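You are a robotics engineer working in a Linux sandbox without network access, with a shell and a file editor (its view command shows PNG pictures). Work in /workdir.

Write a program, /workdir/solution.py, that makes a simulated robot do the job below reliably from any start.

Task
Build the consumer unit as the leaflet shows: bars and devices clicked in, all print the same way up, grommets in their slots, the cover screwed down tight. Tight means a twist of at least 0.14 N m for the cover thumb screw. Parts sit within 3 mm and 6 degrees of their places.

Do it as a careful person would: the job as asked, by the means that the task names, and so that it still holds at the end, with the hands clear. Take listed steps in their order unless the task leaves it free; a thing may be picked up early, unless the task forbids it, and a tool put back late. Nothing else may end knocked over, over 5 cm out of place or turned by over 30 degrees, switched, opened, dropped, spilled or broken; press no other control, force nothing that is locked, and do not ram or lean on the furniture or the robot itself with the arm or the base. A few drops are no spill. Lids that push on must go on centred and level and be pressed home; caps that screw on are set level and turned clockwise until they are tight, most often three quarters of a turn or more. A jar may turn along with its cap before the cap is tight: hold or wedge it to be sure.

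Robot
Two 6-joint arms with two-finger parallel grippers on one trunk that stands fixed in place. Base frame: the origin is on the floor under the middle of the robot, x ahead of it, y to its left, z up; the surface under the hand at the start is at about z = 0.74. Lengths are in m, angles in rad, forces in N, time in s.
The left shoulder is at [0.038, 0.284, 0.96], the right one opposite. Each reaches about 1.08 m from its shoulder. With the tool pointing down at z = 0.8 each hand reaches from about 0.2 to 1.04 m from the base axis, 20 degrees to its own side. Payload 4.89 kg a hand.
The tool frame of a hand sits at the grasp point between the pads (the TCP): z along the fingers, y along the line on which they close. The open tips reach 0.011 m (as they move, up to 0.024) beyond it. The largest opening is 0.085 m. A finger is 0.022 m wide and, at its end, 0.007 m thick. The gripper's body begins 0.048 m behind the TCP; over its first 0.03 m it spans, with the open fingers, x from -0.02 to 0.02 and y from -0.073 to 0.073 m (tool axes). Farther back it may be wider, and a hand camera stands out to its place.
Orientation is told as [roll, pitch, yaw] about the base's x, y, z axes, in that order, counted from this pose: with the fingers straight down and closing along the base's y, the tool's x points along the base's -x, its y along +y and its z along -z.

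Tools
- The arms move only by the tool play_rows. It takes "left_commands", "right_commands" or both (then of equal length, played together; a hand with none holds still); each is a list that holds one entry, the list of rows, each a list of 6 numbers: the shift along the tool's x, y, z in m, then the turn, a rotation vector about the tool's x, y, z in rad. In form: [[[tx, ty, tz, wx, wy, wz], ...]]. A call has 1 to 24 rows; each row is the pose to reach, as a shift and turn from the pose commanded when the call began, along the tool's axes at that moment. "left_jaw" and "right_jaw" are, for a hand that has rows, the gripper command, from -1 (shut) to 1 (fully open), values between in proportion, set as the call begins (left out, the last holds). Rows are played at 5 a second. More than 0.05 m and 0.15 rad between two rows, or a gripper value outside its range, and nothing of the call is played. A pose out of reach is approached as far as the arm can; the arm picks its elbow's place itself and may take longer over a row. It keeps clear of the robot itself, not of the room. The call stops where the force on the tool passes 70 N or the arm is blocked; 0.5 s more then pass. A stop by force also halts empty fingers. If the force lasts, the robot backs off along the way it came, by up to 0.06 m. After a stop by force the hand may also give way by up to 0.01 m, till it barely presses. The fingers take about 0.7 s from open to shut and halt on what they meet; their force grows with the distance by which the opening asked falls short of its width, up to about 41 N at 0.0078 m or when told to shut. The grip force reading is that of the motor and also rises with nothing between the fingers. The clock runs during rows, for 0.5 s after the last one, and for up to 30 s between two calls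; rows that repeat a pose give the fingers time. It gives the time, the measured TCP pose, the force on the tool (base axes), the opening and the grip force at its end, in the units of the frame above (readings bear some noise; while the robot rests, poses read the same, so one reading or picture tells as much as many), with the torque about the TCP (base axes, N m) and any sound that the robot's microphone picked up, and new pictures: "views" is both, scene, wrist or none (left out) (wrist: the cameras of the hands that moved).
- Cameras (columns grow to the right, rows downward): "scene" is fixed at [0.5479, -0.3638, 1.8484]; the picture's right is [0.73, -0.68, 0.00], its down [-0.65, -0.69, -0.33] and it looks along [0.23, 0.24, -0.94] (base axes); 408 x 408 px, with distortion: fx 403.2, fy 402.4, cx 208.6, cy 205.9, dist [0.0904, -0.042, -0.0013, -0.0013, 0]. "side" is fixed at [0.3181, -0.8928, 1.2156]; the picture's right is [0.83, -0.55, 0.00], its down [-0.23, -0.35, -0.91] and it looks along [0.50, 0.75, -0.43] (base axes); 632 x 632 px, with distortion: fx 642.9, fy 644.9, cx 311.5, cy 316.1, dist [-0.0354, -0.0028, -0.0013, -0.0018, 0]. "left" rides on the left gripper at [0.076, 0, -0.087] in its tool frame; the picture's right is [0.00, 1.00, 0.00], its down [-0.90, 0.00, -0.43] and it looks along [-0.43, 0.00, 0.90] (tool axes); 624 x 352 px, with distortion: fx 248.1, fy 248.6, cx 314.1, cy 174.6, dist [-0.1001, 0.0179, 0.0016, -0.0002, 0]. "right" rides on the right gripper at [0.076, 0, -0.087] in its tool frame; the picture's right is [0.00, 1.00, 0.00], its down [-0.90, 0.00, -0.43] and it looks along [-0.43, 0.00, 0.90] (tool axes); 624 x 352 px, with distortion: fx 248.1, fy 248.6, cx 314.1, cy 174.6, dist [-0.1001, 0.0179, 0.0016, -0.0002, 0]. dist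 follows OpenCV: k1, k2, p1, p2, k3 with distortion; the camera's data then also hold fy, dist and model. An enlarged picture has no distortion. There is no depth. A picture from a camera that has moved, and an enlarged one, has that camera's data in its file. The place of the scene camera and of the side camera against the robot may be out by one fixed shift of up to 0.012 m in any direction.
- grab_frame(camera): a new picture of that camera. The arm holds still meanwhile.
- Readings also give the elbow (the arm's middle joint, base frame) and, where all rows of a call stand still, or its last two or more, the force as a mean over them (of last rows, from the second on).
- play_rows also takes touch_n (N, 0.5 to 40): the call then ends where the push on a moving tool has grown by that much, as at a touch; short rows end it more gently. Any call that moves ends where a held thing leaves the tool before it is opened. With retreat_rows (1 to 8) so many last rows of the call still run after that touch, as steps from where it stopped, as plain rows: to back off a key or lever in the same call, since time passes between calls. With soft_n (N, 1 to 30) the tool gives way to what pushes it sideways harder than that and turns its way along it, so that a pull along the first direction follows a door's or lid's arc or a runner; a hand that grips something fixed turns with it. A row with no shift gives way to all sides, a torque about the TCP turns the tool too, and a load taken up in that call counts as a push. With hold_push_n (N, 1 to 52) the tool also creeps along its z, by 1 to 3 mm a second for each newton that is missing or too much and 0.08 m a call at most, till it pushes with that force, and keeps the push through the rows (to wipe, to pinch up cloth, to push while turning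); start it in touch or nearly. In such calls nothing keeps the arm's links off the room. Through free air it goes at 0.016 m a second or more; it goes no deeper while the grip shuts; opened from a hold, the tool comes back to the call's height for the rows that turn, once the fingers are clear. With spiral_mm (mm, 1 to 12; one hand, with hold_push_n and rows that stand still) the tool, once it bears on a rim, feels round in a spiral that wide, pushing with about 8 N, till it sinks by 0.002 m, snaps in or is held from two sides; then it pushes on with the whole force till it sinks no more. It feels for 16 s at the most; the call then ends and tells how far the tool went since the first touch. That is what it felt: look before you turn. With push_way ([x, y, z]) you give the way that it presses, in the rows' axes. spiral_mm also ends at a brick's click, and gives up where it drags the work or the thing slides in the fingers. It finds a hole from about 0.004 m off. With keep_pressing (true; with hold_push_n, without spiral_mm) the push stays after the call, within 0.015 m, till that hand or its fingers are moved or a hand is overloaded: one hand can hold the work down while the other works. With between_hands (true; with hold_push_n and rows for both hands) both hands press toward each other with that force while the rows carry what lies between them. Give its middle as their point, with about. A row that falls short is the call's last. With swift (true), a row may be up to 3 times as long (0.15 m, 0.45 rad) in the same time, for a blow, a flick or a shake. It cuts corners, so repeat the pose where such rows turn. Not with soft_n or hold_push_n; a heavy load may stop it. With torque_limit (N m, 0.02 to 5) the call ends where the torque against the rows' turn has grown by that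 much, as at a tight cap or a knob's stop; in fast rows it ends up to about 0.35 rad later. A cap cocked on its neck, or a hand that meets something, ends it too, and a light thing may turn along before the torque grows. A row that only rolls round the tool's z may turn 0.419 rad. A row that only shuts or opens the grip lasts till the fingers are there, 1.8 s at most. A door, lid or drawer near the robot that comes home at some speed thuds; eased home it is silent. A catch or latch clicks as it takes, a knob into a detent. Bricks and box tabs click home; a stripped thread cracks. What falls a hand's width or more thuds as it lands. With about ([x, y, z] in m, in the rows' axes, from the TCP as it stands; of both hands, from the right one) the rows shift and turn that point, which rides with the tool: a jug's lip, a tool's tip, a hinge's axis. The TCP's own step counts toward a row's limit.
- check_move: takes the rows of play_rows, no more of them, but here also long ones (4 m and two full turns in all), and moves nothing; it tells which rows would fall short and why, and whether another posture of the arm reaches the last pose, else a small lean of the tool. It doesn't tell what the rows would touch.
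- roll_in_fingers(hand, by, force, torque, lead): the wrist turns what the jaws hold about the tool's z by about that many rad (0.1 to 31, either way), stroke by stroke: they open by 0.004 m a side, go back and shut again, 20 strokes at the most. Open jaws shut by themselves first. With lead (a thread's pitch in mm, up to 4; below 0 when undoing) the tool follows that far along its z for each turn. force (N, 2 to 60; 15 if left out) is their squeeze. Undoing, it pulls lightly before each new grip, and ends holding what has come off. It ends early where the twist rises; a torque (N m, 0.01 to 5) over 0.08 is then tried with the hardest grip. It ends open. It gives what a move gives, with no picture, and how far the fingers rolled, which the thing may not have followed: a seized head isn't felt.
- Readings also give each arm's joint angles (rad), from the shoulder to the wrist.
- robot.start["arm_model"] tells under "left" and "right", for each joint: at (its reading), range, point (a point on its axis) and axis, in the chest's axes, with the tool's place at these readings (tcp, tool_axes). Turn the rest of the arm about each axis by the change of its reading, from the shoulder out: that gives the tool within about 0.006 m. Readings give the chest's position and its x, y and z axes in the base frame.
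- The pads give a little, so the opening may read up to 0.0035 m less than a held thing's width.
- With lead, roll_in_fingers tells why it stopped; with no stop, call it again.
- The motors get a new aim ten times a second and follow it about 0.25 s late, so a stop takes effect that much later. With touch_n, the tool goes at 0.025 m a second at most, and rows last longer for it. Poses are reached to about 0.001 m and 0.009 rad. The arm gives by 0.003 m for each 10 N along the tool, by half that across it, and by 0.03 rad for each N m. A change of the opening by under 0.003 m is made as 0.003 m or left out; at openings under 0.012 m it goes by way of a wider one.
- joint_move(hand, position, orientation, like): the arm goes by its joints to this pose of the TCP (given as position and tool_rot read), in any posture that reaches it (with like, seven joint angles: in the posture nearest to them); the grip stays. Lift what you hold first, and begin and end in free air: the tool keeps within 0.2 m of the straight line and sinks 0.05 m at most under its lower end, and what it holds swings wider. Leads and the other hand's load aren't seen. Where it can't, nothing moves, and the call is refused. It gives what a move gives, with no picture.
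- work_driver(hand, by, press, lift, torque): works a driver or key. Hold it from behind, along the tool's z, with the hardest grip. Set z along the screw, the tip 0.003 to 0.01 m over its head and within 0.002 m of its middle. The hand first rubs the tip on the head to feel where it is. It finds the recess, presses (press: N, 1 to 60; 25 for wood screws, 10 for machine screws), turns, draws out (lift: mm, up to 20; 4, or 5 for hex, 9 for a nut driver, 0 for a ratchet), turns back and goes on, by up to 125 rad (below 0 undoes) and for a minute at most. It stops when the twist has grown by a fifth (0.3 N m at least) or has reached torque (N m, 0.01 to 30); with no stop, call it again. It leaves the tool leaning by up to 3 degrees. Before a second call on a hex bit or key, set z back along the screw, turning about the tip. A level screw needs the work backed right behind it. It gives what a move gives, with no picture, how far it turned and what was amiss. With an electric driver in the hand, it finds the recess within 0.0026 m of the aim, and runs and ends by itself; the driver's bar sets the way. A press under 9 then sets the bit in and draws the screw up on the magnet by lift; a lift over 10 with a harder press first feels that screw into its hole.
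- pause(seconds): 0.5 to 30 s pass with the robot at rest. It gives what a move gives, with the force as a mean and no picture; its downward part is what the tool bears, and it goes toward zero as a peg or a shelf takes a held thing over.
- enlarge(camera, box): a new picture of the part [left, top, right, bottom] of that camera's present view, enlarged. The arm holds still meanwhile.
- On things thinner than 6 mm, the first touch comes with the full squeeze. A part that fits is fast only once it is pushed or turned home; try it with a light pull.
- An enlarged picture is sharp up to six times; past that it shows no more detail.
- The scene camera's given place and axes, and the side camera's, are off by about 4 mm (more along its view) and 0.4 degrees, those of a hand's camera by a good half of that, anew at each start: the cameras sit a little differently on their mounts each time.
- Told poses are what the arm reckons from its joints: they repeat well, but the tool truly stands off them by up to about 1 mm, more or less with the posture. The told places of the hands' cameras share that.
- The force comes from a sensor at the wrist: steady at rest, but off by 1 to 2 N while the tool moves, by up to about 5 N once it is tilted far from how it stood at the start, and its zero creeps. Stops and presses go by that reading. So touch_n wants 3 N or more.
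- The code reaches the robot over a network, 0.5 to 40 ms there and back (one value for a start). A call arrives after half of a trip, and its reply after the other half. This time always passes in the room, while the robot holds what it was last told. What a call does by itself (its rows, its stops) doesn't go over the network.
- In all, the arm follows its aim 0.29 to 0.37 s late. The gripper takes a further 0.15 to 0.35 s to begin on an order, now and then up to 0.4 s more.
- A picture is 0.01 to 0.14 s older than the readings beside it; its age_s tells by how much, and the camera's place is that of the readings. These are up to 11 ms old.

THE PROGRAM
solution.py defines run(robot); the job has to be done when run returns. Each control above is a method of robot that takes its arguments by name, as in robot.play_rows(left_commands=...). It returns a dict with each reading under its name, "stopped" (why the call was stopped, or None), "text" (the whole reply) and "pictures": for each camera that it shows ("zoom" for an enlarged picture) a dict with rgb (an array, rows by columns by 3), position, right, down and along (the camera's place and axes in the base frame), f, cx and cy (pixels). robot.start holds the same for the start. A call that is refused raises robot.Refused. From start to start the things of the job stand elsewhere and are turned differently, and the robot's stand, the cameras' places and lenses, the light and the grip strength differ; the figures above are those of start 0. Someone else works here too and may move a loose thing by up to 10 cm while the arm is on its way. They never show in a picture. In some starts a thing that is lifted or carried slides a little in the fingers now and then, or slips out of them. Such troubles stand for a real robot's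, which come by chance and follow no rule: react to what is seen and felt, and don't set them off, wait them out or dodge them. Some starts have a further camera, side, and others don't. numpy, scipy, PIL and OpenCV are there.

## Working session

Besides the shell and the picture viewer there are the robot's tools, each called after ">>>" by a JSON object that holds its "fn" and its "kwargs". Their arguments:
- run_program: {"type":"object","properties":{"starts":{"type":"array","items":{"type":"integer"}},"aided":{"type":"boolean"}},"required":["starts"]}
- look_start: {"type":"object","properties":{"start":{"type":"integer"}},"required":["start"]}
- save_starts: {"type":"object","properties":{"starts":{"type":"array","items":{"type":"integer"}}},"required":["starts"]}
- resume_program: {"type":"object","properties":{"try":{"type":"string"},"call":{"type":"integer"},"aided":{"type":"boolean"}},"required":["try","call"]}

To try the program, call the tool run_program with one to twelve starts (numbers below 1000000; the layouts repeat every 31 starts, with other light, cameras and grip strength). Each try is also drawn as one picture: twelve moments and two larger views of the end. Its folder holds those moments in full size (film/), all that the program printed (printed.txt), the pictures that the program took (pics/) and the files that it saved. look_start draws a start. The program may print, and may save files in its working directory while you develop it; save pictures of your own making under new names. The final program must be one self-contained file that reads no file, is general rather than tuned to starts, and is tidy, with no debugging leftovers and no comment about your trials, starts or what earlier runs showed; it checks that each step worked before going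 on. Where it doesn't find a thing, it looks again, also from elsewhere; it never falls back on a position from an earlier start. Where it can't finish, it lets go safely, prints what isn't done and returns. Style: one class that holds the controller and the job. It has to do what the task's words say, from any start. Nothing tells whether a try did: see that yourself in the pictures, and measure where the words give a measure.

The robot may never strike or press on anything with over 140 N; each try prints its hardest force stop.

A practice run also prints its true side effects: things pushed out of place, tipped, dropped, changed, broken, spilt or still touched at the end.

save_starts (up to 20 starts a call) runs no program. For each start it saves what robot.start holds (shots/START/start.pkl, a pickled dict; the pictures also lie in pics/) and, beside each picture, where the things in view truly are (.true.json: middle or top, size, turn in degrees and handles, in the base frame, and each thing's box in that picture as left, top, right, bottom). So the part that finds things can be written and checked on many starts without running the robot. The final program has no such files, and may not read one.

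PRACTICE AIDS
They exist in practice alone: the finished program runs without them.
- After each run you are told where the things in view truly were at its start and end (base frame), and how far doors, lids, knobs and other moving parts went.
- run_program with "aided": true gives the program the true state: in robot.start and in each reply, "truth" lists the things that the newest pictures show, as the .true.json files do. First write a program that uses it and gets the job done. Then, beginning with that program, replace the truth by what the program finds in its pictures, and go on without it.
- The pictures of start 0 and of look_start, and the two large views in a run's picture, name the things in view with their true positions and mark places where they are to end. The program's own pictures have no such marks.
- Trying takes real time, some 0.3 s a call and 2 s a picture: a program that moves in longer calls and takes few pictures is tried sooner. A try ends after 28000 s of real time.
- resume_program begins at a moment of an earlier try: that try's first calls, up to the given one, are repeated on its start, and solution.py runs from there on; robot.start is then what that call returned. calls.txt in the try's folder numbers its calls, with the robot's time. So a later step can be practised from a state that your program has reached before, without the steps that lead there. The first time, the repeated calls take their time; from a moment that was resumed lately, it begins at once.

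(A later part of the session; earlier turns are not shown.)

```bash
cd /workdir; cat src/g_planning.py; cat dev/build.py dev/debug.py dev/show.py dev/scene.py dev/t_plan.py dev/t_find.py dev/vis.py dev/ed.py
```

```text
# ---------------------------------------------------------------- planning

MARGINS = ((1, 1.2), (2, 2), (4, 3), (6, 5))
CROWDING = np.array([np.inf, 3.0, 0.7, 0.0])
LIFT = 0.095
EXTRA_MOVE = 4.0
HUB = np.array([0.7, 0.0])
PAD = np.array(list(product(range(-10, 11, 2), [0], range(-29, 0, 2)))) * MM
HAND_CORNERS = np.array([(91, 0, -81), (102, 0, -104), (-56, 0, -85)]) * MM
JOINT_BALL = 0.066 * unit(np.array([(x, y, z) for x, y, z in product(range(-2, 3), range(-2, 3), (-2, -1, 0)) if x or y or z]))


def terrain(things):
    """The height of the things over the table in cells of a millimetre, once for each of the margins."""
    heights, maps = np.full(3 * np.array(CELLS[::-1]), TABLE, np.float32), []
    solids = [carried(frame, s.points) for model, frame in things for s in model.solids]
    for points in sorted(solids, key=lambda points: points[:, 2].max()):
        cells = np.rint((points[:, :2] - CORNER) / MM).astype(np.int32)
        cv2.fillConvexPoly(heights, cv2.convexHull(cells), float(points[:, 2].max()))
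    for wider, above in MARGINS:
        heights = cv2.dilate(heights, cv2.getStructuringElement(cv2.MORPH_ELLIPSE, (2 * wider + 1,) * 2))
        maps.append(heights + above * MM)
    return np.dstack(maps)


def under(grid, cell, points):
    """The values of a map of the table under these points."""
    cells = np.rint((points[..., :2] - CORNER) / cell).astype(int).clip(0, np.array(grid.shape[1::-1]) - 1)
    return grid[cells[..., 1], cells[..., 0]]


def margins_kept(land, points):
    """For each set of points, how many of the margins it keeps from the terrain."""
    return (points[..., 2:] > under(land, MM, points)).all(axis=1).sum(axis=1)


def spread(frames, points):
    """The same points in each of a stack of frames."""
    return points @ frames[:, :3, :3].transpose(0, 2, 1) + frames[:, None, :3, 3]


def clearance(hand, joints, width, land):
    """How many margins the finger pads keep in each posture; the rest of the hand and the arm need one more."""
    tools, places = arm_chain(hand, joints)
    pads, rest = hand_skin(round(width / MM))
    bulk = np.hstack([spread(tools, rest), (places[:, :, None] + JOINT_BALL).reshape(len(joints), -1, 3)])
    return np.minimum(margins_kept(land, spread(tools, pads)), margins_kept(land, bulk) - 1).clip(0)


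@lru_cache(maxsize=None)
def grip_table(name):
    """The grips that hold a kind of part: tool poses on it, widths, how weak each is and how unfit for seating."""
    model, rows = KINDS[name].model, []
    for tip, axes, width in KINDS[name].pinches:
        tool = pose(tip - axes[:, 2] * tip_reach(width), axes)
        sides = [carried(pose(tip, axes), PAD + [0, side * (width / 2 - 0.7 * MM), 0]) for side in (-1, 1)]
        touch = inside(model, sides[0]).any(axis=1) & inside(model, sides[1]).any(axis=1)
        if touch.sum() >= 8 and not inside(model, carried(tool, np.vstack(hand_skin(round(width / MM) + 4, 2)))).any():
            patch = carried(pose(tip, axes), PAD[touch].mean(axis=0))
            unfit = np.inf if name == "screw" and axes[2, 2] > -0.99 else (np.linalg.norm(patch[:2]) / 0.008) ** 2
            rows.append((tool, width, (30 / touch.sum()) ** 1.5, unfit))
    return Record(**dict(zip(("tools", "widths", "weakness", "unfit"), map(np.array, zip(*rows)))))


def posture_costs(hand, tools, widths, land, shunned):
    """The cost of each tool pose: infinite if it is out of reach, cannot be lifted or runs into the terrain."""
    joints, reached = arm_joints(hand, tools)
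    reached &= arm_joints(hand, tools + (pose(LIFT * UP) - np.eye(4)))[1]
    wrist = WRIST_LINK * np.sin(joints @ [0, 1, 1, -1, 0, 0]) - TOOL_LENGTH * tools[:, 2, 2] - 0.069
    tips = tip_reach(widths) * tools[:, 2, 2] - 0.0122 * np.abs(tools[:, 2, 0])
    reached &= tools[:, 2, 3] + np.min([wrist, tips, *HAND_CORNERS @ tools[:, 2, :3].T], axis=0) > TABLE
    lean = np.arccos(-tools[:, 2, 2].clip(-1, 1)) / np.radians(45)
    costs = np.where(reached, lean ** 2 * np.where(tools[:, 2, 0] < 0, 1.6, 1.0) + 0.3 / joints[:, 2].clip(0.1), np.inf)
    for tool in shunned:
        costs += 6 * ((tools[:, :3, :3] * tool[:3, :3]).sum(axis=(1, 2)) > 2.9) \
            * (np.linalg.norm(tools[:, :3, 3] - tool[:3, 3], axis=1) < 0.03)
    for width in np.unique(widths[reached]) if land is not None else ():
        chosen = reached & (widths == width)
        costs[chosen] += CROWDING[clearance(hand, joints[chosen], width, land)]
    return costs


def grip_costs(part, frames, land=None, wanted=True, slant=0.25):
    """For each frame of the part, hand and grip: the cost, and which twin of the frame gives it.

    The line on which the fingers close may rise by the slant at most.
    """
    grips, turned = grip_table(part.name), np.array(frames)[:, None] @ part.kind.twins
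    upward = np.einsum("ftk,gkj->ftgj", turned[..., 2, :3], grips.tools[:, :3, 1:3])
    f, t, g = np.nonzero((np.abs(upward[..., 0]) < slant) & (upward[..., 1] < -0.2) & wanted)
    costs = np.full((len(HANDS),) + upward.shape[:3], np.inf)
    for index, hand in enumerate(HANDS):
        costs[index, f, t, g] = posture_costs(hand, turned[f, t] @ grips.tools[g], grips.widths[g], land, part.shunned)
    return costs.min(axis=2).swapaxes(0, 1), costs.argmin(axis=2).swapaxes(0, 1)


def table_stops(kind, land, bench):
    """Poses on free spots of the table in which a part may be set down between two moves."""
    free = (land[::3, ::3, 0] < TABLE + 2 * MM) & (cv2.erode(bench, np.ones((21, 21))) > 0)
    room = CELL * cv2.distanceTransform(free.astype(np.uint8), cv2.DIST_L2, 3)
    places = CORNER + CELL * np.dstack(np.meshgrid(*map(np.arange, CELLS)))
    near = np.min([np.linalg.norm(places - arm_base(hand)[:2], axis=2) for hand in HANDS], axis=0) < 0.89
    worth = np.minimum(room, kind.model.radius + 0.04) - 0.15 * np.linalg.norm(places - HUB, axis=2)
    worth[~near | (room < 0.02)] = -np.inf
    frames = []
    for _ in range(16):
        spot = places.reshape(-1, 2)[worth.argmax()]
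        worth[np.linalg.norm(places - spot, axis=2) < 0.06] = -np.inf
        frames += [pose((*spot, 0), turn("z", yaw)) @ shifted(rest, -carried(rest, kind.model.centre) * [1, 1, 0])
                   for rest in kind.rests for yaw in range(0, 360, 20)]
    frames = np.array(frames)
    return frames[under(room, CELL, spread(frames, kind.model.faces.points[::5])).min(axis=1) > 8 * MM]


def plan(part, goals, land, stops):
    """The first move of the cheapest way that brings a part to one of its goals (frame, cost), or None.

    A move keeps one grip. stops() gives the poses in which the part may be set down and taken anew;
    without goals, the part is just to be moved to one of these.
    """
    grips, askew = grip_table(part.name), np.abs(part.frame[2, :3]).max() < 0.99
    (start,), (start_twins,) = grip_costs(part, [part.frame], land, slant=0.85 if askew else 0.25)
    start += grips.weakness
    best, end = Record(cost=np.inf), np.zeros_like(start)

    def better(frame, costs, twins, rest, final):
        h, g = np.unravel_index((start + costs).argmin(), start.shape)
        move = Record(part=part, hand=HANDS[h], grip=grips.tools[g], width=grips.widths[g], final=final, goal=frame,
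                      start=part.frame @ part.kind.twins[start_twins[h, g]], twin=part.kind.twins[twins[h, g]],
                      cost=(start + costs).min() + rest)
        return move if move.cost < best.cost else best

    if goals:
        ends, end_twins = grip_costs(part, [frame for frame, _ in goals], land)
        ends = 1.5 * ends + grips.weakness + grips.unfit + np.array([cost for _, cost in goals])[:, None, None]
        for (frame, _), costs, twins in zip(goals, ends, end_twins):
            best = better(frame, costs, twins, 0, True)
        end = ends.min(axis=0) + grips.weakness
    frames = stops() if start.min() + end.min() + EXTRA_MOVE < best.cost else ()
    if len(frames):
        bounds = grip_costs(part, frames)[0]
        onward = (bounds + end).min(axis=(1, 2))
        end = np.minimum(end, (bounds + onward[:, None, None]).min(axis=0) + grips.weakness + 2 * EXTRA_MOVE)
        least = (bounds + start).min(axis=(1, 2)) + (bounds + end).min(axis=(1, 2)) + EXTRA_MOVE
        for index in np.argsort(least)[:400]:
            if least[index] >= best.cost - 0.5:
                break
            wanted = np.minimum(start, end).min(axis=0) < best.cost - EXTRA_MOVE
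            (costs,), (twins,) = grip_costs(part, frames[index:index + 1], land, wanted)
            best = better(frames[index], costs, twins, (costs + end).min() + EXTRA_MOVE, False)
    return best if best.cost < np.inf else None


def viewpoint(hand, eye, target, present):
    """The tool pose, nearest to the present one, from which the camera looks at a target from about this place."""
    for pull in np.arange(0, 0.3, 0.03):
        place = eye - pull * unit((eye - arm_base(hand)) * [1, 1, 0])
        aimed = Rotation.align_vectors([target - place], [-UP])[0].as_matrix()
        axes = [aimed @ turn("z", roll) @ POINT_DOWN @ turn("y", 12) for roll in range(0, 360, 15)]
        tools = np.array([pose(place - each @ CAMERA[:3, 3], each) for each in axes])
        joints, reached = arm_joints(hand, tools)
        if reached.any():
            break
    return tools[np.where(reached, np.abs(joints - arm_joints(hand, present)[0]).sum(axis=1), np.inf).argmin()]


def route(hand, start, end, width, load, land, bench):
    """Tool poses, a row apart, that take the hand from one pose to another, clear of the terrain.

    A load (points in the tool's frame) is kept low and, where it can be, over the bare table.
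    """
    first, last = arm_joints(hand, start)[0], arm_joints(hand, end)[0]
    shares, land, ways = np.linspace(0, 1, 80), land + 8 * MM, []
    bow, swung = np.sin(np.pi * shares).clip(0) ** 0.7, first + np.outer(shares, last - first)
    if len(load) > 1:
        crowded = cv2.blur((land[::3, ::3, 0] > TABLE + 0.012).astype(np.float32), (25, 25))
        risk = crowded + 4 * (1 - cv2.blur(bench.astype(np.float32), (31, 31)))
        for bulge in product((-0.16, -0.08, 0, 0.08), (-0.08, 0, 0.08), (0, 0.025, 0.05, 0.09)):
            tools = arm_chain(hand, swung)[0]
            tools[:, :3, 3] = start[:3, 3] + np.outer(shares, (end - start)[:3, 3]) + np.outer(bow, bulge)
            joints, reached = arm_joints(hand, tools)
            if reached[2:-2].all() and np.abs(np.diff(joints, axis=0)).max() < 0.3:
                ways.append((joints, 40 * bulge[2]))
    ways += [(swung - np.outer(arch * bow, [0, 1, 0, 1, 0, 0]), 30 * arch) for arch in (0, 0.06, 0.12, 0.2, 0.3, 0.45)]
    best = Record(cost=np.inf)
    for joints, cost in ways:
        tools = arm_chain(hand, joints)[0]
        turns = Rotation.from_matrix(tools[1:, :3, :3] @ tools[:-1, :3, :3].transpose(0, 2, 1)).magnitude()
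        rows = np.maximum(np.linalg.norm(np.diff(tools[:, :3, 3], axis=0), axis=1) / 0.043, turns / 0.13) + 1e-6
        if len(load) > 1:
            cost += rows @ (0.15 + under(risk, CELL, tools[1:, :3, 3]))
        if cost < best.cost:
            kept = np.minimum(clearance(hand, joints, width, land), margins_kept(land, spread(tools, load)) - 1)
            cost += 10 * CROWDING[kept.clip(0)].clip(0, 100).sum()
            best = Record(cost=cost, joints=joints, rows=np.r_[0, rows.cumsum()]) if cost < best.cost else best
    steps = np.linspace(0, best.rows[-1], int(best.rows[-1]) + 2)[1:]
    return list(arm_chain(hand, np.stack([np.interp(steps, best.rows, angles) for angles in best.joints.T], axis=1))[0])
"""python3 dev/build.py [final | dev [RUN_DIR CALL [exp.py]]]"""
import glob,sys,pickle,base64,zlib
src='\n\n'.join(open(f).read() for f in sorted(glob.glob('/workdir/src/[a-z]_*.py')))
def records(path):
    out=[]
    with open(path,'rb') as f:
        while True:
            try: out.append(pickle.load(f))
            except EOFError: return out
if __name__=='__main__':
    if sys.argv[1:2]!=['final']:
        res=None
        if len(sys.argv)>3:
            st=[s for s in records(sys.argv[2]+'/states.pkl') if s['call']==int(sys.argv[3])][-1]
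            res=base64.b64encode(zlib.compress(pickle.dumps((st,*pickle.load(open(sys.argv[2]+'/bench.pkl','rb')))))).decode()
        src+=f'\n_RESUME={res!r}\n'+open('/workdir/dev/debug.py').read()+(open(sys.argv[4]).read() if len(sys.argv)>4 else '')
    open('/workdir/solution.py','w').write(src); compile(src,'solution.py','exec'); print(len(src.splitlines()),'lines')


# ================================================================ DEV ONLY
import pickle, time, copy, traceback, builtins
_T0=time.time(); _LOG=open('log.txt','w'); _A=[None]; _LOOKS=[]; _N=[0,0]; _R=[{}]
def _log(*a):
    _LOG.write(f"{_N[0]:4d} {_R[0].get('time_s',0):6.1f} "+' '.join(str(x) for x in a)+'\n'); _LOG.flush()
def _mm(v): return '['+' '.join(f'{x:.1f}' for x in np.asarray(v)*1000)+']'
def _st(T): s=step_of(T); return _mm(s[:3])+'['+' '.join(f'{x:.1f}' for x in np.degrees(s[3:]))+']'
def _tilt(T): return int(round(np.degrees(np.arccos(np.clip(-T[2,2],-1,1)))*np.sign(T[2,0]+1e-9)))
def print(*a): _log('PRINT',*a); builtins.print(_N[0],str(a[0])[:110])
def _state(a): return dict(parts=[(p.name,p.frame,next((i for i,(n,s) in enumerate(SEATS) if s is p.seat),None)) for p in a.parts],mounts=dict(a.mounts),wood=dict(a.wood),surveys=a.surveys,
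    held=a.held and (a.parts.index(a.held.part) if False else [i for i,p in enumerate(a.parts) if p is a.held.part][0],a.held.hand,a.held.grip,a.held.width),tools=dict(a.tools),widths=dict(a.widths),call=_N[0])
class _Robot:
    def __init__(s,r): s._r=r; s.start=r.start; s.Refused=r.Refused
    def __getattr__(s,n):
        f=getattr(s._r,n)
        def g(**k):
            r=f(**k); _N[0]+=1
            if 'time_s' in r: _R[0]=r
            if r.get('heard') or (r.get('stopped') and 'as much as was asked' not in r['stopped']): _log('  !',n,r.get('heard') or '',(r.get('stopped') or '')[:200])
            return r
        return g
def _wrap(name):
    def deco(w):
        f=getattr(Assembler,name); setattr(Assembler,name,lambda s,*a,**k: w(f,s,*a,**k))
    return deco
@_wrap('look')
def _(f,s,hand,points=None):
    v=f(s,hand,points); v.n=len(_LOOKS); _LOOKS.append(dict(_state(s),hand=hand)); pickle.dump(_LOOKS[-1],_LF); _LF.flush(); return v
_LF=open('looks.pkl','wb'); _SF=open('states.pkl','wb')
@_wrap('survey')
def _(f,s):
    t=time.time(); f(s); _log('survey',round(time.time()-t),'s; missing',[n for n,K in KINDS.items() if len(s.named(n))<K.count],[_st(m) for m in s.mounts.values()],'case',[_st(c.frame) for c in s.named('case')])
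    pickle.dump((s.bench,{h:{k:v for k,v in l.items() if k in('f','cx','cy')} for h,l in s.lenses.items()}),open('bench.pkl','wb'))
@_wrap('advance')
def _(f,s,name,seat):
    pickle.dump(_state(s),_SF); _SF.flush(); _log('==',name,_mm(seat[:3,3]),'real',round(time.time()-_T0)); return f(s,name,seat)
@_wrap('grasp')
def _(f,s,m):
    end=getattr(m,'goal',m.start)@getattr(m,'twin',np.eye(4))@m.grip
    _log('move',m.part.name,m.hand,'w',round(m.width*1000),'tilt',_tilt(m.start@m.grip),'>',_tilt(end),'cost',round(getattr(m,'cost',0),1),'final' if getattr(m,'final',0) else '','from',_mm(m.start[:3,3]),'tip',_mm(carried(m.grip,[0,0,tip_reach(m.width)])))
    r=f(s,m); _log(' grasp',r,'width',s.widths[m.hand],'F',_R[0][m.hand+'_wrist_force'],'err',_st(inverse(m.start@m.grip)@s.tools[m.hand])); return r
@_wrap('confirm')
def _(f,s,p,views):
    old=p.frame; r=f(s,p,views)
    if len(views)==1 or not r:
        th=s.others(p); b=[round(belief(p.kind.model,F,views,th),2) for F in [p.frame]+[p.frame@HALF_TURN]*p.kind.handed]
        _log(' confirm',f'#{views[0].n}',p.name,r,*b,_st(inverse(old)@p.frame))
    return r
@_wrap('measure_held')
def _(f,s,v):
    old=s.held.grip; p=s.held.part; c=pose(p.kind.model.centre); f(s,v); th=s.others(p)
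    _log(' held',f'#{v.n}',*[round(belief(p.kind.model,F,[v],th),2) for F in [p.frame]+[p.frame@HALF_TURN]*p.kind.handed],_st(inverse(c)@old@inverse(s.held.grip)@c))
@_wrap('measure_holder')
def _(f,s,h,v):
    old=h.frame; F=f(s,h,v); hits=edge_support(h.kind.model,F,[v],s.others(h)); _log(' holder',f'#{v.n}',round(hits.mean(),2) if len(hits) else 0,len(hits),_st(inverse(old)@F)); return F
@_wrap('feel')
def _(f,s,hand,T,stride=0.005):
    n=_N[0]; r=f(s,hand,T,stride)
    if r>1.3*MM or _N[0]-n>1 or stride<0.004: _log(' feel calls',_N[0]-n,'off',_mm(s.tools[hand][:3,3]-T[:3,3]),'F',_R[0][hand+'_wrist_force'])
    return r
@_wrap('push_down')
def _(f,s,hand,F):
    a=s.tools[hand]; r=f(s,hand,F); _log(' push',F,_mm(s.tools[hand][:3,3]-a[:3,3]),'F',_R[0][hand+'_wrist_force'],'w',s.widths[hand]); return r
@_wrap('misfit')
def _(f,s,hand,p,seat):
    r=f(s,hand,p,seat); c=pose(p.kind.model.centre); _log(' misfit',_st(inverse(s.named('case')[0].frame@seat@c)@p.frame@c),'snapped',s.snapped); return r
def _restore(a,st,bench):
    a.parts=[Record(name=n,kind=KINDS[n],frame=F,seat=None if i is None else SEATS[i][1],shunned=[]) for n,F,i in st['parts']]
    a.mounts.update(st['mounts']); a.wood=st['wood']; a.surveys=st['surveys']; a.bench=bench
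def run(robot):
    r=_Robot(robot); _R[0]=robot.start
    if _RESUME:
        import base64,zlib
        st,bench,lenses=pickle.loads(zlib.decompress(base64.b64decode(_RESUME)))
        r.start=dict(robot.start,pictures={h:dict(l,rgb=np.zeros((352,624,3))) for h,l in lenses.items()}); _N[0]=st['call']
    a=Assembler(r)
    if _RESUME:
        _restore(a,st,bench); real=a.survey; first=[1]
        a.survey=lambda: first.pop() if first else real()
    try: _EXP(a) if _EXP else a.build()
    except SystemExit: pass
    except Exception: _log(traceback.format_exc()); builtins.print(traceback.format_exc()[-600:])
    builtins.print('seated',sum(p.seat is not None for p in a.parts),'real',round(time.time()-_T0))
_EXP=None
"""python3 dev/show.py RUN n [n..] [-raw] : looks with the believed parts drawn in"""
from vis import *
from build import records
def run_views(run):
    files=sorted(glob.glob(f'/workdir/runs/{run}/pics/*zoom*.png'),key=lambda f:int(os.path.basename(f).split('_')[0]))
    return files,records(f'/workdir/runs/{run}/looks.pkl')
def get_view(files,looks,n):
    st=looks[n]; h=st['hand']; mounts=looks[max(n,min(15,len(looks)-1))]['mounts']
    v=mkview(loadpic(files[n]),h,round(st['widths'][h]*1000),mounts[h]); v.labels=colour_labels(v.image,st['wood'][h])[0]; return v
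def parts_of(st): return [Record(name=n,kind=KINDS[n],frame=F,seat=None if i is None else SEATS[i][1],shunned=[]) for n,F,i in st['parts']]
if __name__=='__main__':
    files,looks=run_views(sys.argv[1]); ims=[]
    for n in map(int,[a for a in sys.argv[2:] if a[0]!='-']):
        v=get_view(files,looks,n); st=looks[min(n+1,len(looks)-1)] if '-next' in sys.argv else looks[n]
        ims.append(overlay(v,[] if '-raw' in sys.argv else outlines(parts_of(st)),scale=1))
    Image.fromarray(np.vstack([np.hstack([np.pad(i,((0,max(j.shape[0] for j in ims)-i.shape[0]),(0,max(j.shape[1] for j in ims)-i.shape[1]),(0,0))) for i in (ims+[ims[0]*0])[k:k+2]]) for k in range(0,len(ims),2)]) if len(ims)>1 else ims[0]).save('/workdir/tmp/v.png')
from vis import *
TONE={'white':(235,235,235),'neutral':(200,200,200),'pale':(170,170,180),'dark':(40,40,40),'brass':(190,150,50),'red':(220,40,40),'yellow':(230,210,30),'blue':(40,80,220),'green':(30,160,60),'grey':(130,130,130),'knurled':(70,70,70),'light':(230,190,130)}
def load_scene(s):
    ps,mounts,bench=pickle.load(open(f'/workdir/tmp/found{s}.pkl','rb'))
    return [Record(name=n,kind=KINDS[n],frame=f) for n,f in ps],bench
def draw_top(things,bench=None,scale=450,extra=[],x1=1.25,y1=0.72):
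    W,H=int(2*y1*scale),int((x1-0.5)*scale); im=np.full((H,W,3),90,np.uint8)
    px=lambda p:np.stack([(y1-p[:,1])*scale,(x1-p[:,0])*scale],1)
    if bench is not None:
        r,c=np.nonzero(bench); lo=CORNER+CELL*np.array([c.min(),r.min()]); hi=CORNER+CELL*np.array([c.max(),r.max()])
        a,b=px(np.array([lo,hi])).astype(int); cv2.rectangle(im,tuple(map(int,a)),tuple(map(int,b)),(170,130,90),-1)
    S=[(carried(f,s.points),TONE[s.tone]) for m,f in things for s in m.body]
    for p,c in sorted(S,key=lambda e:e[0][:,2].max()):
        h=cv2.convexHull(px(p).round().astype(np.int32)); cv2.fillConvexPoly(im,h,c); cv2.polylines(im,[h],True,tuple(int(v*.6) for v in c))
    for h in HANDS:
        u=px(arm_base(h)[None])[0]; cv2.circle(im,(int(u[0]),int(u[1])),int(.905*scale),(255,255,255),1)
    for p,c in extra:
        for u in px(p): cv2.circle(im,(int(u[0]),int(u[1])),1,c,-1)
    return im
if __name__=='__main__':
    ims=[]
    for s in [0,1,2,3,4,5,6,7,8,9,13,14]:
        P,b=load_scene(s); im=draw_top(outlines(P),b,scale=380); cv2.putText(im,str(s),(5,20),0,.7,(255,255,255),2); ims.append(im)
    mont(ims,3,out='/workdir/tmp/a.png')
import sys,time; sys.path.insert(0,'/workdir/dev')
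from scene import *
SEATS=[("blue bar",(-50,60,22)),("green bar",(40,60,22))]+[("grommet",(x,-88.5,26)) for x in (-60,0,60)]+[(n,(x,0,6)) for n,x in WAYS]+[("cover",(0,0,46))]
def tilt(T): return int(round(np.degrees(np.arccos(np.clip(-T[2,2],-1,1)))*np.sign(T[2,0]+1e-9)))
if sys.argv[1]=='g':
    for n,K in KINDS.items():
        if len(K.pinches):
            t=time.time(); g=grip_table(n); print(n,len(K.pinches),len(g.tools),{round(w*1000,1):int((g.widths==w).sum()) for w in np.unique(g.widths)},g.weakness.min().round(2),round(time.time()-t,2))
    print([len(a) for a in hand_skin(45)])
else:
  for s in map(int,sys.argv[1:]):
    P,bench=load_scene(s); case=[p for p in P if p.name=='case'][0]; T0=time.time(); line=[]
    for p in P: p.shunned=[]; p.done=False
    for n,xyz in SEATS:
        seat=case.frame@pose(np.array(xyz)*MM); txt=''
        for k in range(5):
            ms=[]
            for p in P:
                if p.name==n and not p.done:
                    land=terrain(outlines([q for q in P if q is not p]))
                    goals=[(seat,0)]+([(shifted(seat,13*MM*UP),5)] if n=='grommet' else [])
                    m=plan(p,goals,land,lambda:table_stops(p.kind,land,bench))
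                    if m: ms.append(m)
            if not ms: txt+=' NONE'; [q for q in P if q.name==n and not q.done][0].done=True; break
            m=min(ms,key=lambda m:m.cost); end=m.goal@m.twin
            txt+=f" {m.hand[0]}{m.width*1000:.0f}[{tilt(m.start@m.grip)}>{tilt(end@m.grip)}]{m.cost:.0f}"+('s' if m.final and m.goal is not seat else '')
            m.part.frame=end
            if m.final: m.part.done=True; m.part.frame=seat; break
        line.append(n.replace(' breaker','')[:8]+txt)
    print(s,round(time.time()-T0),'|'.join(line),flush=True)
import sys,time; sys.path.insert(0,'dev')
from data import *
R=pickle.load(open('tmp/truefit.pkl','rb'))
for s in map(int,sys.argv[1:]):
    V=survey_views(s); t=time.time(); bench=bench_map(V); parts=[]; mounts={h:np.eye(4) for h in HANDS}
    for n,K in KINDS.items():
        t1=time.time(); f=[Record(name=n,kind=K,frame=F) for F in find(n,K.count,V,outlines(parts),bench)]; parts+=f
        if n in('isolator','blank'): calibrate(parts[1:],V,mounts,(4,3,2,1.5,1))
    for p in parts: p.score,p.frame=settle(p.kind,p.frame,V,outlines([q for q in parts if q is not p]))
    calibrate(parts[1:],V,mounts,(2,1.5,1,1))
    for n,K in KINDS.items():
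        f=[p for p in parts if p.name==n]; err=[]
        for p in f:
            c=[(gap(F@tw,p.frame)) for k,F in R[s] if k==n and 'bar' not in n for tw in list(K.twins)+[HALF_TURN]]
            if c: e=min(c,key=lambda g:g[0]+g[1]*.03); err.append((round(e[0]*1000,1),round(np.degrees(e[1]))))
        bad=len(f)<K.count or any(e[0]>4 or e[1]>8 for e in err)
        if bad or len(sys.argv)==2: print(s,n,'BAD' if bad else '',[round(float(p.score),2) for p in f],np.array(err).ravel(),round(time.time()-t1,1))
    print(s,'time',round(time.time()-t),'min score',sorted((round(float(p.score),2),p.name) for p in parts)[:3],[(step_of(mounts[h])*1000).round(1) for h in HANDS])
    pickle.dump(([(p.name,p.frame) for p in parts],mounts,bench),open(f'tmp/found{s}.pkl','wb'))
    mont([overlay(V[i],outlines(parts),scale=1) for i in (1,2,3,4,8,10)],3,out=f'tmp/f{s}.png')
"""dev helpers on top of the src modules"""
import glob,pickle,json,os,sys
from PIL import Image
_src=''.join(open(f).read()+'\n\n' for f in sorted(glob.glob('/workdir/src/[a-g]_*.py')))
open('/workdir/tmp/_core.py','w').write(_src)
exec(compile(_src,'/workdir/tmp/_core.py','exec'))
np.set_printoptions(precision=4,suppress=True,linewidth=200)
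def mkview(p,hand='left',width=85,mount=np.eye(4)):
    R=Rotation.from_matrix(np.stack([p['right'],p['down'],p['along']],1)).as_matrix()
    told=pose(p['position'],R)
    im=cv2.GaussianBlur(p['rgb'].astype(np.float32),(0,0),0.7)
    return Record(rgb=p['rgb'],image=im,told=told,pose=told@mount,hand=hand,focal=p['f'],centre=np.array([p['cx'],p['cy']]),
        labels=colour_labels(im,110)[0],blinds=[(hand_outline(width),told@inverse(CAMERA))])
def loadpic(path):
    p=json.load(open(path[:-4]+'.json')); p['rgb']=np.array(Image.open(path).convert('RGB')); return p
def overlay(view,items,things=[],scale=2,gamma=0.75,color=(0,255,255)):
    im=cv2.resize((255*(view.rgb/255.)**gamma).astype(np.uint8),None,fx=scale,fy=scale,interpolation=cv2.INTER_CUBIC)
    for k,(m,f) in enumerate(items):
        e=visible_edges(view,m,f,things+[t for j,t in enumerate(items) if j!=k])
        if len(e)==0: continue
        for u in (project(view,carried(f,e[:,:3]))[0]+0.5)*scale-0.5:
            cv2.circle(im,(int(round(u[0]*4)),int(round(u[1]*4))),3,color,-1,cv2.LINE_AA,2)
    return im
from mont import mont
def edit(p,*pairs):
    s=open(p).read()
    for a,b in pairs:
        if isinstance(a,tuple):
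            i=s.index(a[0]); j=s.index(a[1],i) if a[1] else len(s); s=s[:i]+b+s[j:]
        else:
            assert s.count(a)>=1,(p,a); s=s.replace(a,b)
    open(p,'w').write(s)
```

```bash
cd /workdir; sed -n 1,290p src/h_job.py
```

```text
# ---------------------------------------------------------------- the job

SURVEY = {"left": [(0.66, 0.56), (0.66, 0.3), (0.66, 0.05), (0.86, 0.05), (0.86, 0.3), (0.86, 0.54), (0.98, 0.4)],
          "right": [(0.65, -0.45), (0.65, -0.2), (0.84, -0.05), (0.84, -0.27), (0.84, -0.48), (0.98, -0.44), (0.98, -0.22)]}
PARK = {hand: pose((0.42, SIDE[hand] * 0.55, 1.03), POINT_DOWN) for hand in HANDS}
WIDE_BOX = [104, 0, 524, 236]
FIXTURES = ("leaflet", "case", "stand")
IN_FINGERS = np.array([2 * MM, 0.7 * MM, 2 * MM, 0.01, 0.05, 0.01])
NEAR_CAMERA = (np.eye(3), np.array([6 * MM, 6 * MM, 1.5 * MM, 0.004, 0.004, 0.05]))
IN_HOLE = (np.eye(3), np.array([0.3 * MM, 0.3 * MM, 4 * MM, 0.01, 0.01, 0.01]))
LEAD_INS = {"cover": 0.04, "grommet": 0.033, "screw": 0.016}
STAND_DROP, GROMMET_DROP, THREAD_LENGTH = 0.007, 0.013, 0.005
PITCH, TIGHT = 0.8, 0.2
UPRIGHT_REACH = 0.897


def nearest_hand(place):
    return min(HANDS, key=lambda hand: np.linalg.norm((place - arm_base(hand))[:2]))


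def middle(part):
    return carried(part.frame, part.kind.model.centre)


class Assembler:
    """Drives both arms, keeps track of every part, and works through the leaflet.

    A step that does not go as expected raises RuntimeError; the job then looks again and tries anew.
    """

    def __init__(self, robot):
        self.robot = robot
        self.lenses = {hand: robot.start["pictures"][hand] for hand in HANDS}
        self.mounts = {hand: np.eye(4) for hand in HANDS}
        self.wood = dict.fromkeys(HANDS, 110.0)
        self.parts, self.lost, self.seated = [], [], frozenset()
        self.bench, self.held, self.surveys = None, None, 0
        self.snapped, self.unsure = False, True
        self.read(robot.start)

    # ------------------------------------------------------------ moving

    def read(self, reply):
        self.tools = {hand: pose(reply[hand + "_position"],
                                 Rotation.from_euler("xyz", reply[hand + "_tool_rot"]).as_matrix() @ POINT_DOWN)
                      for hand in HANDS}
        self.widths = {hand: reply[hand + "_width"] for hand in HANDS}
        self.snapped |= "snap" in str(reply.get("heard"))
        if self.held:
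            hand, part = self.held.hand, self.held.part
            part.frame = self.tools[hand] @ inverse(self.held.grip)
            if abs(self.widths[hand] - self.held.width) > 2.5 * MM or "left the tool" in str(reply["stopped"]):
                raise RuntimeError(f"the {part.name} slipped in the fingers")
        return reply

    def follow(self, hand, path, opening=None, **limits):
        """Play tool poses, one to a row. Returns why the arm stopped early, or None."""
        aim = self.tools[hand]
        if opening is not None:
            limits[hand + "_jaw"] = float(np.clip(2 * opening / OPEN - 1, -1, 1))
        for first in range(0, len(path), 24):
            rows = [step_of(inverse(aim) @ tool).tolist() for tool in path[first:first + 24]]
            stopped = self.read(self.robot.play_rows(**{hand + "_commands": [rows]}, **limits))["stopped"]
            if stopped:
                return stopped
            aim = path[first + len(rows) - 1]
        return None

    def line(self, hand, target, stride=0.04, **limits):
        """Move straight to a pose."""
        step = step_of(inverse(self.tools[hand]) @ target)
        count = int(max(np.linalg.norm(step[:3]) / stride, np.linalg.norm(step[3:]) / 0.12)) + 1
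        path = [self.tools[hand] @ pose_of(step * (row + 1) / count) for row in range(count)]
        return self.follow(hand, path + [target], **limits)

    def feel(self, hand, target, stride=0.005):
        """Move straight to a pose, but only as far as a touch. Returns the distance that is left."""
        for _ in range(3):
            before = self.tools[hand]
            if not self.line(hand, target, stride, touch_n=4) or gap(before, self.tools[hand])[0] < 1.5 * MM:
                break
        return gap(self.tools[hand], target)[0]

    def set_jaws(self, hand, opening):
        self.follow(hand, [self.tools[hand]], opening)

    def push_down(self, hand, force):
        way = (self.tools[hand][:3, :3].T @ -UP).tolist()
        return self.follow(hand, [self.tools[hand]] * 5, hold_push_n=force, push_way=way)

    def rise(self, hand):
        """Go straight up, if the hand is down among the things on the table."""
        if self.tools[hand][2, 3] < TABLE + LIFT + 0.025:
            self.line(hand, shifted(self.tools[hand], LIFT * UP), 0.02)

    def travel(self, hand, target, opening=None):
        """Swing one hand through free air to a pose, with the other one out of the way."""
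        for other in HANDS:
            if other != hand and gap(self.tools[other], PARK[other])[0] > 0.05:
                self.swing(other, PARK[other])
        self.swing(hand, target, opening)

    def swing(self, hand, target, opening=None):
        part = self.held.part if self.held and self.held.hand == hand else None
        load = carried(inverse(self.held.grip), part.kind.model.edges[:, :3]) if part else np.zeros((1, 3))
        path = route(hand, self.tools[hand], target, self.widths[hand], load, terrain(self.others(part)), self.bench)
        stopped = self.follow(hand, path + [target], opening)
        distance, angle = gap(self.tools[hand], target)
        if stopped or distance > 0.015 or angle > 0.1:
            raise RuntimeError(f"the {hand} arm did not get through: {stopped or 'it fell short'}")

    # ------------------------------------------------------------ seeing

    def named(self, name):
        return [part for part in self.parts if part.name == name]

    def first(self, name):
        if not self.named(name):
            raise RuntimeError(f"the {name} is not found")
        return self.named(name)[0]

    def others(self, left_out=None):
        return outlines([part for part in self.parts if part is not left_out])

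    def missing(self, name):
        return KINDS[name].count - len(self.named(name)) - sum(SEATS[index][0] == name for index in self.seated)

    def add(self, name, frame):
        kind = unit_kind(self.seated) if name == "case" else KINDS[name]
        self.parts.append(Record(name=name, kind=kind, frame=frame, shunned=[]))

    def look(self, hand, points=None):
        """An undistorted picture from a hand's camera, enlarged on these points."""
        box, lens = WIDE_BOX, self.lenses[hand]
        if points is not None:
            camera = Record(pose=self.tools[hand] @ CAMERA, focal=lens["f"], centre=(lens["cx"], lens["cy"]))
            pixels, size = project(camera, points)[0], np.array(lens["rgb"].shape[1::-1])
            low = np.clip(pixels.min(axis=0) - 30, 0, size - 100)
            box = np.r_[low, np.clip(pixels.max(axis=0) + 30, low + 100, size)].astype(int).tolist()
        picture = self.robot.enlarge(camera=hand, box=box)["pictures"]["zoom"]
        axes = Rotation.from_matrix(np.column_stack([picture[key] for key in ("right", "down", "along")])).as_matrix()
        told, image = pose(picture["position"], axes), cv2.GaussianBlur(picture["rgb"].astype(np.float32), (0, 0), 0.7)
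        labels, wood = colour_labels(image, self.wood[hand])
        return Record(hand=hand, image=image, labels=labels, wood=wood, told=told, pose=told @ self.mounts[hand],
                      focal=picture["f"], centre=np.array([picture["cx"], picture["cy"]]),
                      blinds=[(hand_outline(round(self.widths[hand] / MM)), told @ inverse(CAMERA))])

    def look_from(self, hand, eye, target):
        self.travel(hand, viewpoint(hand, eye, target, self.tools[hand]), OPEN)
        return self.look(hand)

    def survey(self):
        """Look over the whole table, each time from other places; keep what is still there and find the rest."""
        views, aside = [], turn("z", 140 * self.surveys) @ [-0.06 if self.surveys else -0.02, 0, 0]
        for hand in HANDS:
            views += [self.look_from(hand, np.array([*spot, TABLE + 0.37]) + aside, np.array([*spot, TABLE]))
                      for spot in SURVEY[hand]]
            self.wood[hand] = np.median([view.wood for view in views if view.hand == hand])
        fresh, self.surveys = self.bench is None, self.surveys + 1
        if fresh:
            self.bench = bench_map(views)
        for part in [part for part in self.parts if part.name != "leaflet" and self.confirm(part, views) < 0.6]:
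            self.parts = [other for other in self.parts if other is not part]
            self.lost.append(part)
        for name in filter(self.missing, KINDS):
            kind = unit_kind(self.seated) if name == "case" else KINDS[name]
            for frame in find(kind, self.missing(name), views, self.others(), self.bench):
                self.add(name, frame)
            if fresh and name == "leaflet":
                self.bench[terrain(self.others())[::3, ::3, -1] > TABLE + 0.01] = 0
            if fresh and name in ("isolator", "blank", "screw"):
                calibrate([part for part in self.parts if part.name != "leaflet"], views, self.mounts, (4, 3, 2, 1.5, 1))
                for part in self.parts if name != "screw" else ():
                    self.confirm(part, views)
        self.lost = [part for part in self.lost if part.name not in FIXTURES and not self.hunt(part, views)]

    def hunt(self, lost, views):
        """Look closely about the place where a part was last seen, unless it is found for sure. True if it is found."""
        name, around = lost.name, np.array([*middle(lost)[:2], TABLE + 0.02])
        doubtful = None
        if not self.missing(name):
            score, index = min((self.confirm(part, views), index) for index, part in enumerate(self.parts) if part.name == name)
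            if score > 0.6 - 0.08 * (name == "screw"):
                return True
            doubtful = self.parts.pop(index)
        hand, size = nearest_hand(around), lost.kind.model.radius
        views = [self.look_from(hand, around + turn("z", 90 * side + 35 * self.surveys) @ [0.09, 0, 0.22 + size], around)
                 for side in range(4)]
        found = [settle(doubtful.kind, doubtful.frame, views, self.others())] if doubtful else []
        for width in (0.03, 0.06, 0.04):
            found.append(search(name, around, width, views, self.others()))
            score, frame = max(found, key=lambda entry: entry[0])
            if score > 0.62:
                break
        if score > 0.48 or doubtful:
            self.add(name, frame if score > 0.48 else doubtful.frame)
        return not self.missing(name) or score > 0.48

    def confirm(self, part, views):
        """Fit a resting part's pose anew. Returns how well the pictures bear it out."""
        score, frame = settle(part.kind, part.frame, views, self.others(part))
        if score > 0.42:
            part.frame = frame
        return score

    def measure_holder(self, holder, view):
        """The pose of the case or the stand as this picture shows it, with its height as the camera has it."""
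        model, things = holder.kind.model, self.others(holder)
        frame = fit(model, holder.frame, [view], things, NEAR_CAMERA)
        support, count = edge_support(model, frame, [view], things)
        if count > 30 and support < 0.45:
            raise RuntimeError(f"the {holder.name} is not where it was")
        holder.frame = level(frame)
        return frame

    def measure_held(self, view):
        """Fit how the part sits in the fingers; it may have slid, or prove to be the other way round."""
        part, tool = self.held.part, self.tools[self.held.hand]
        model, things = part.kind.model, self.others(part)
        slides = [np.zeros(6)] + [side * step for step in np.diag([7 * MM, 0, 7 * MM, 0, 0.2, 0])[[0, 2, 4]] for side in (-1, 1)]
        frames = [fit(model, tool @ pose_of(slide) @ inverse(self.held.grip), [view], things, (tool[:3, :3], IN_FINGERS))
                  for slide in slides]
        frames += [frame @ HALF_TURN for frame in frames if part.kind.handed]
        best = np.argmax([belief(model, frame, [view], things) - 0.06 * (index > 0) for index, frame in enumerate(frames)])
        part.frame, self.held.grip = frames[best], inverse(frames[best]) @ tool
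        if best >= len(slides):
            raise RuntimeError(f"the {part.name} is the other way round")

    # ------------------------------------------------------------ handling

    def grasp(self, move):
        """Shut the fingers on a part as planned. False if it lies otherwise than was thought."""
        hand, part = move.hand, move.part
        twin, planned = inverse(part.frame) @ move.start, move.start @ move.grip
        self.travel(hand, shifted(planned, LIFT * UP), move.width + PLAY)
        corners = carried(part.frame, part.kind.model.corners)
        for height in (np.clip(corners[:, 2].max() + 0.035 - planned[2, 3], 0.02, LIFT), 0.0):
            if self.confirm(part, [self.look(hand, corners)]) < 0.42:
                part.shunned.append(planned)
                raise RuntimeError(f"the {part.name} is not where it was")
            distance, angle = gap(part.frame @ twin, move.start)
            if distance > 5 * MM or angle > 0.15:
                self.rise(hand)
                return False
            target = shifted(part.frame @ twin @ move.grip, height * UP)
            self.line(hand, pose((*target[:2, 3], self.tools[hand][2, 3]), target[:3, :3]))
            if self.feel(hand, target) > 2.5 * MM:
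                part.shunned.append(planned)
                raise RuntimeError(f"the fingers met something on their way to the {part.name}")
        self.set_jaws(hand, 0.0)
        if abs(self.widths[hand] - move.width) > 2 * MM:
            part.shunned.append(planned)
            raise RuntimeError(f"the fingers did not get hold of the {part.name}")
        return True

    def release(self, hand):
        self.held = None
        self.set_jaws(hand, self.widths[hand] + PLAY)
        self.line(hand, shifted(self.tools[hand], LIFT * UP), 0.015)

    def set_down(self, frame):
        """Put the held part on the table, or a screw into a hole of the stand."""
        hand, part = self.held.hand, self.held.part
        if part.name == "screw" and frame[2, 2] > 0.9:
            stand = self.first("stand")
            self.lower_into(stand, inverse(stand.frame) @ frame)
            frame = shifted(frame, -STAND_DROP * UP)
        else:
            self.travel(hand, shifted(frame @ self.held.grip, LIFT * UP))
            self.measure_held(self.look(hand, carried(part.frame, part.kind.model.corners)))
            target = frame @ self.held.grip
            self.line(hand, shifted(target, LIFT * UP))
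            if self.feel(hand, shifted(target, 5 * MM * UP)) < 2.5 * MM:
                self.feel(hand, shifted(target, -1.5 * MM * UP), 2 * MM)
        self.release(hand)
        part.frame = frame

    def aim(self, holder, seat):
        """Measure the held part and its seat in one picture. Returns the tool pose that brings them together."""
        hand, part = self.held.hand, self.held.part
        around = carried(holder.frame @ seat, np.array(list(product((-0.05, 0.05), (-0.05, 0.05), (0, 0.03)))))
        view = self.look(hand, np.vstack([carried(part.frame, part.kind.model.corners), around]))
        self.measure_held(view)
        frame = self.measure_holder(holder, view)
        return pose((frame @ seat)[:3, 3], (holder.frame @ seat)[:3, :3]) @ self.held.grip

    def lower_into(self, holder, seat):
        """Bring the held part over its seat and lower it till it rests in it."""
        hand, part = self.held.hand, self.held.part
        aside, near = holder.frame[:3, 0] * MM * (part.name in dict(WAYS)), LEAD_INS.get(part.name, 0.012)
```

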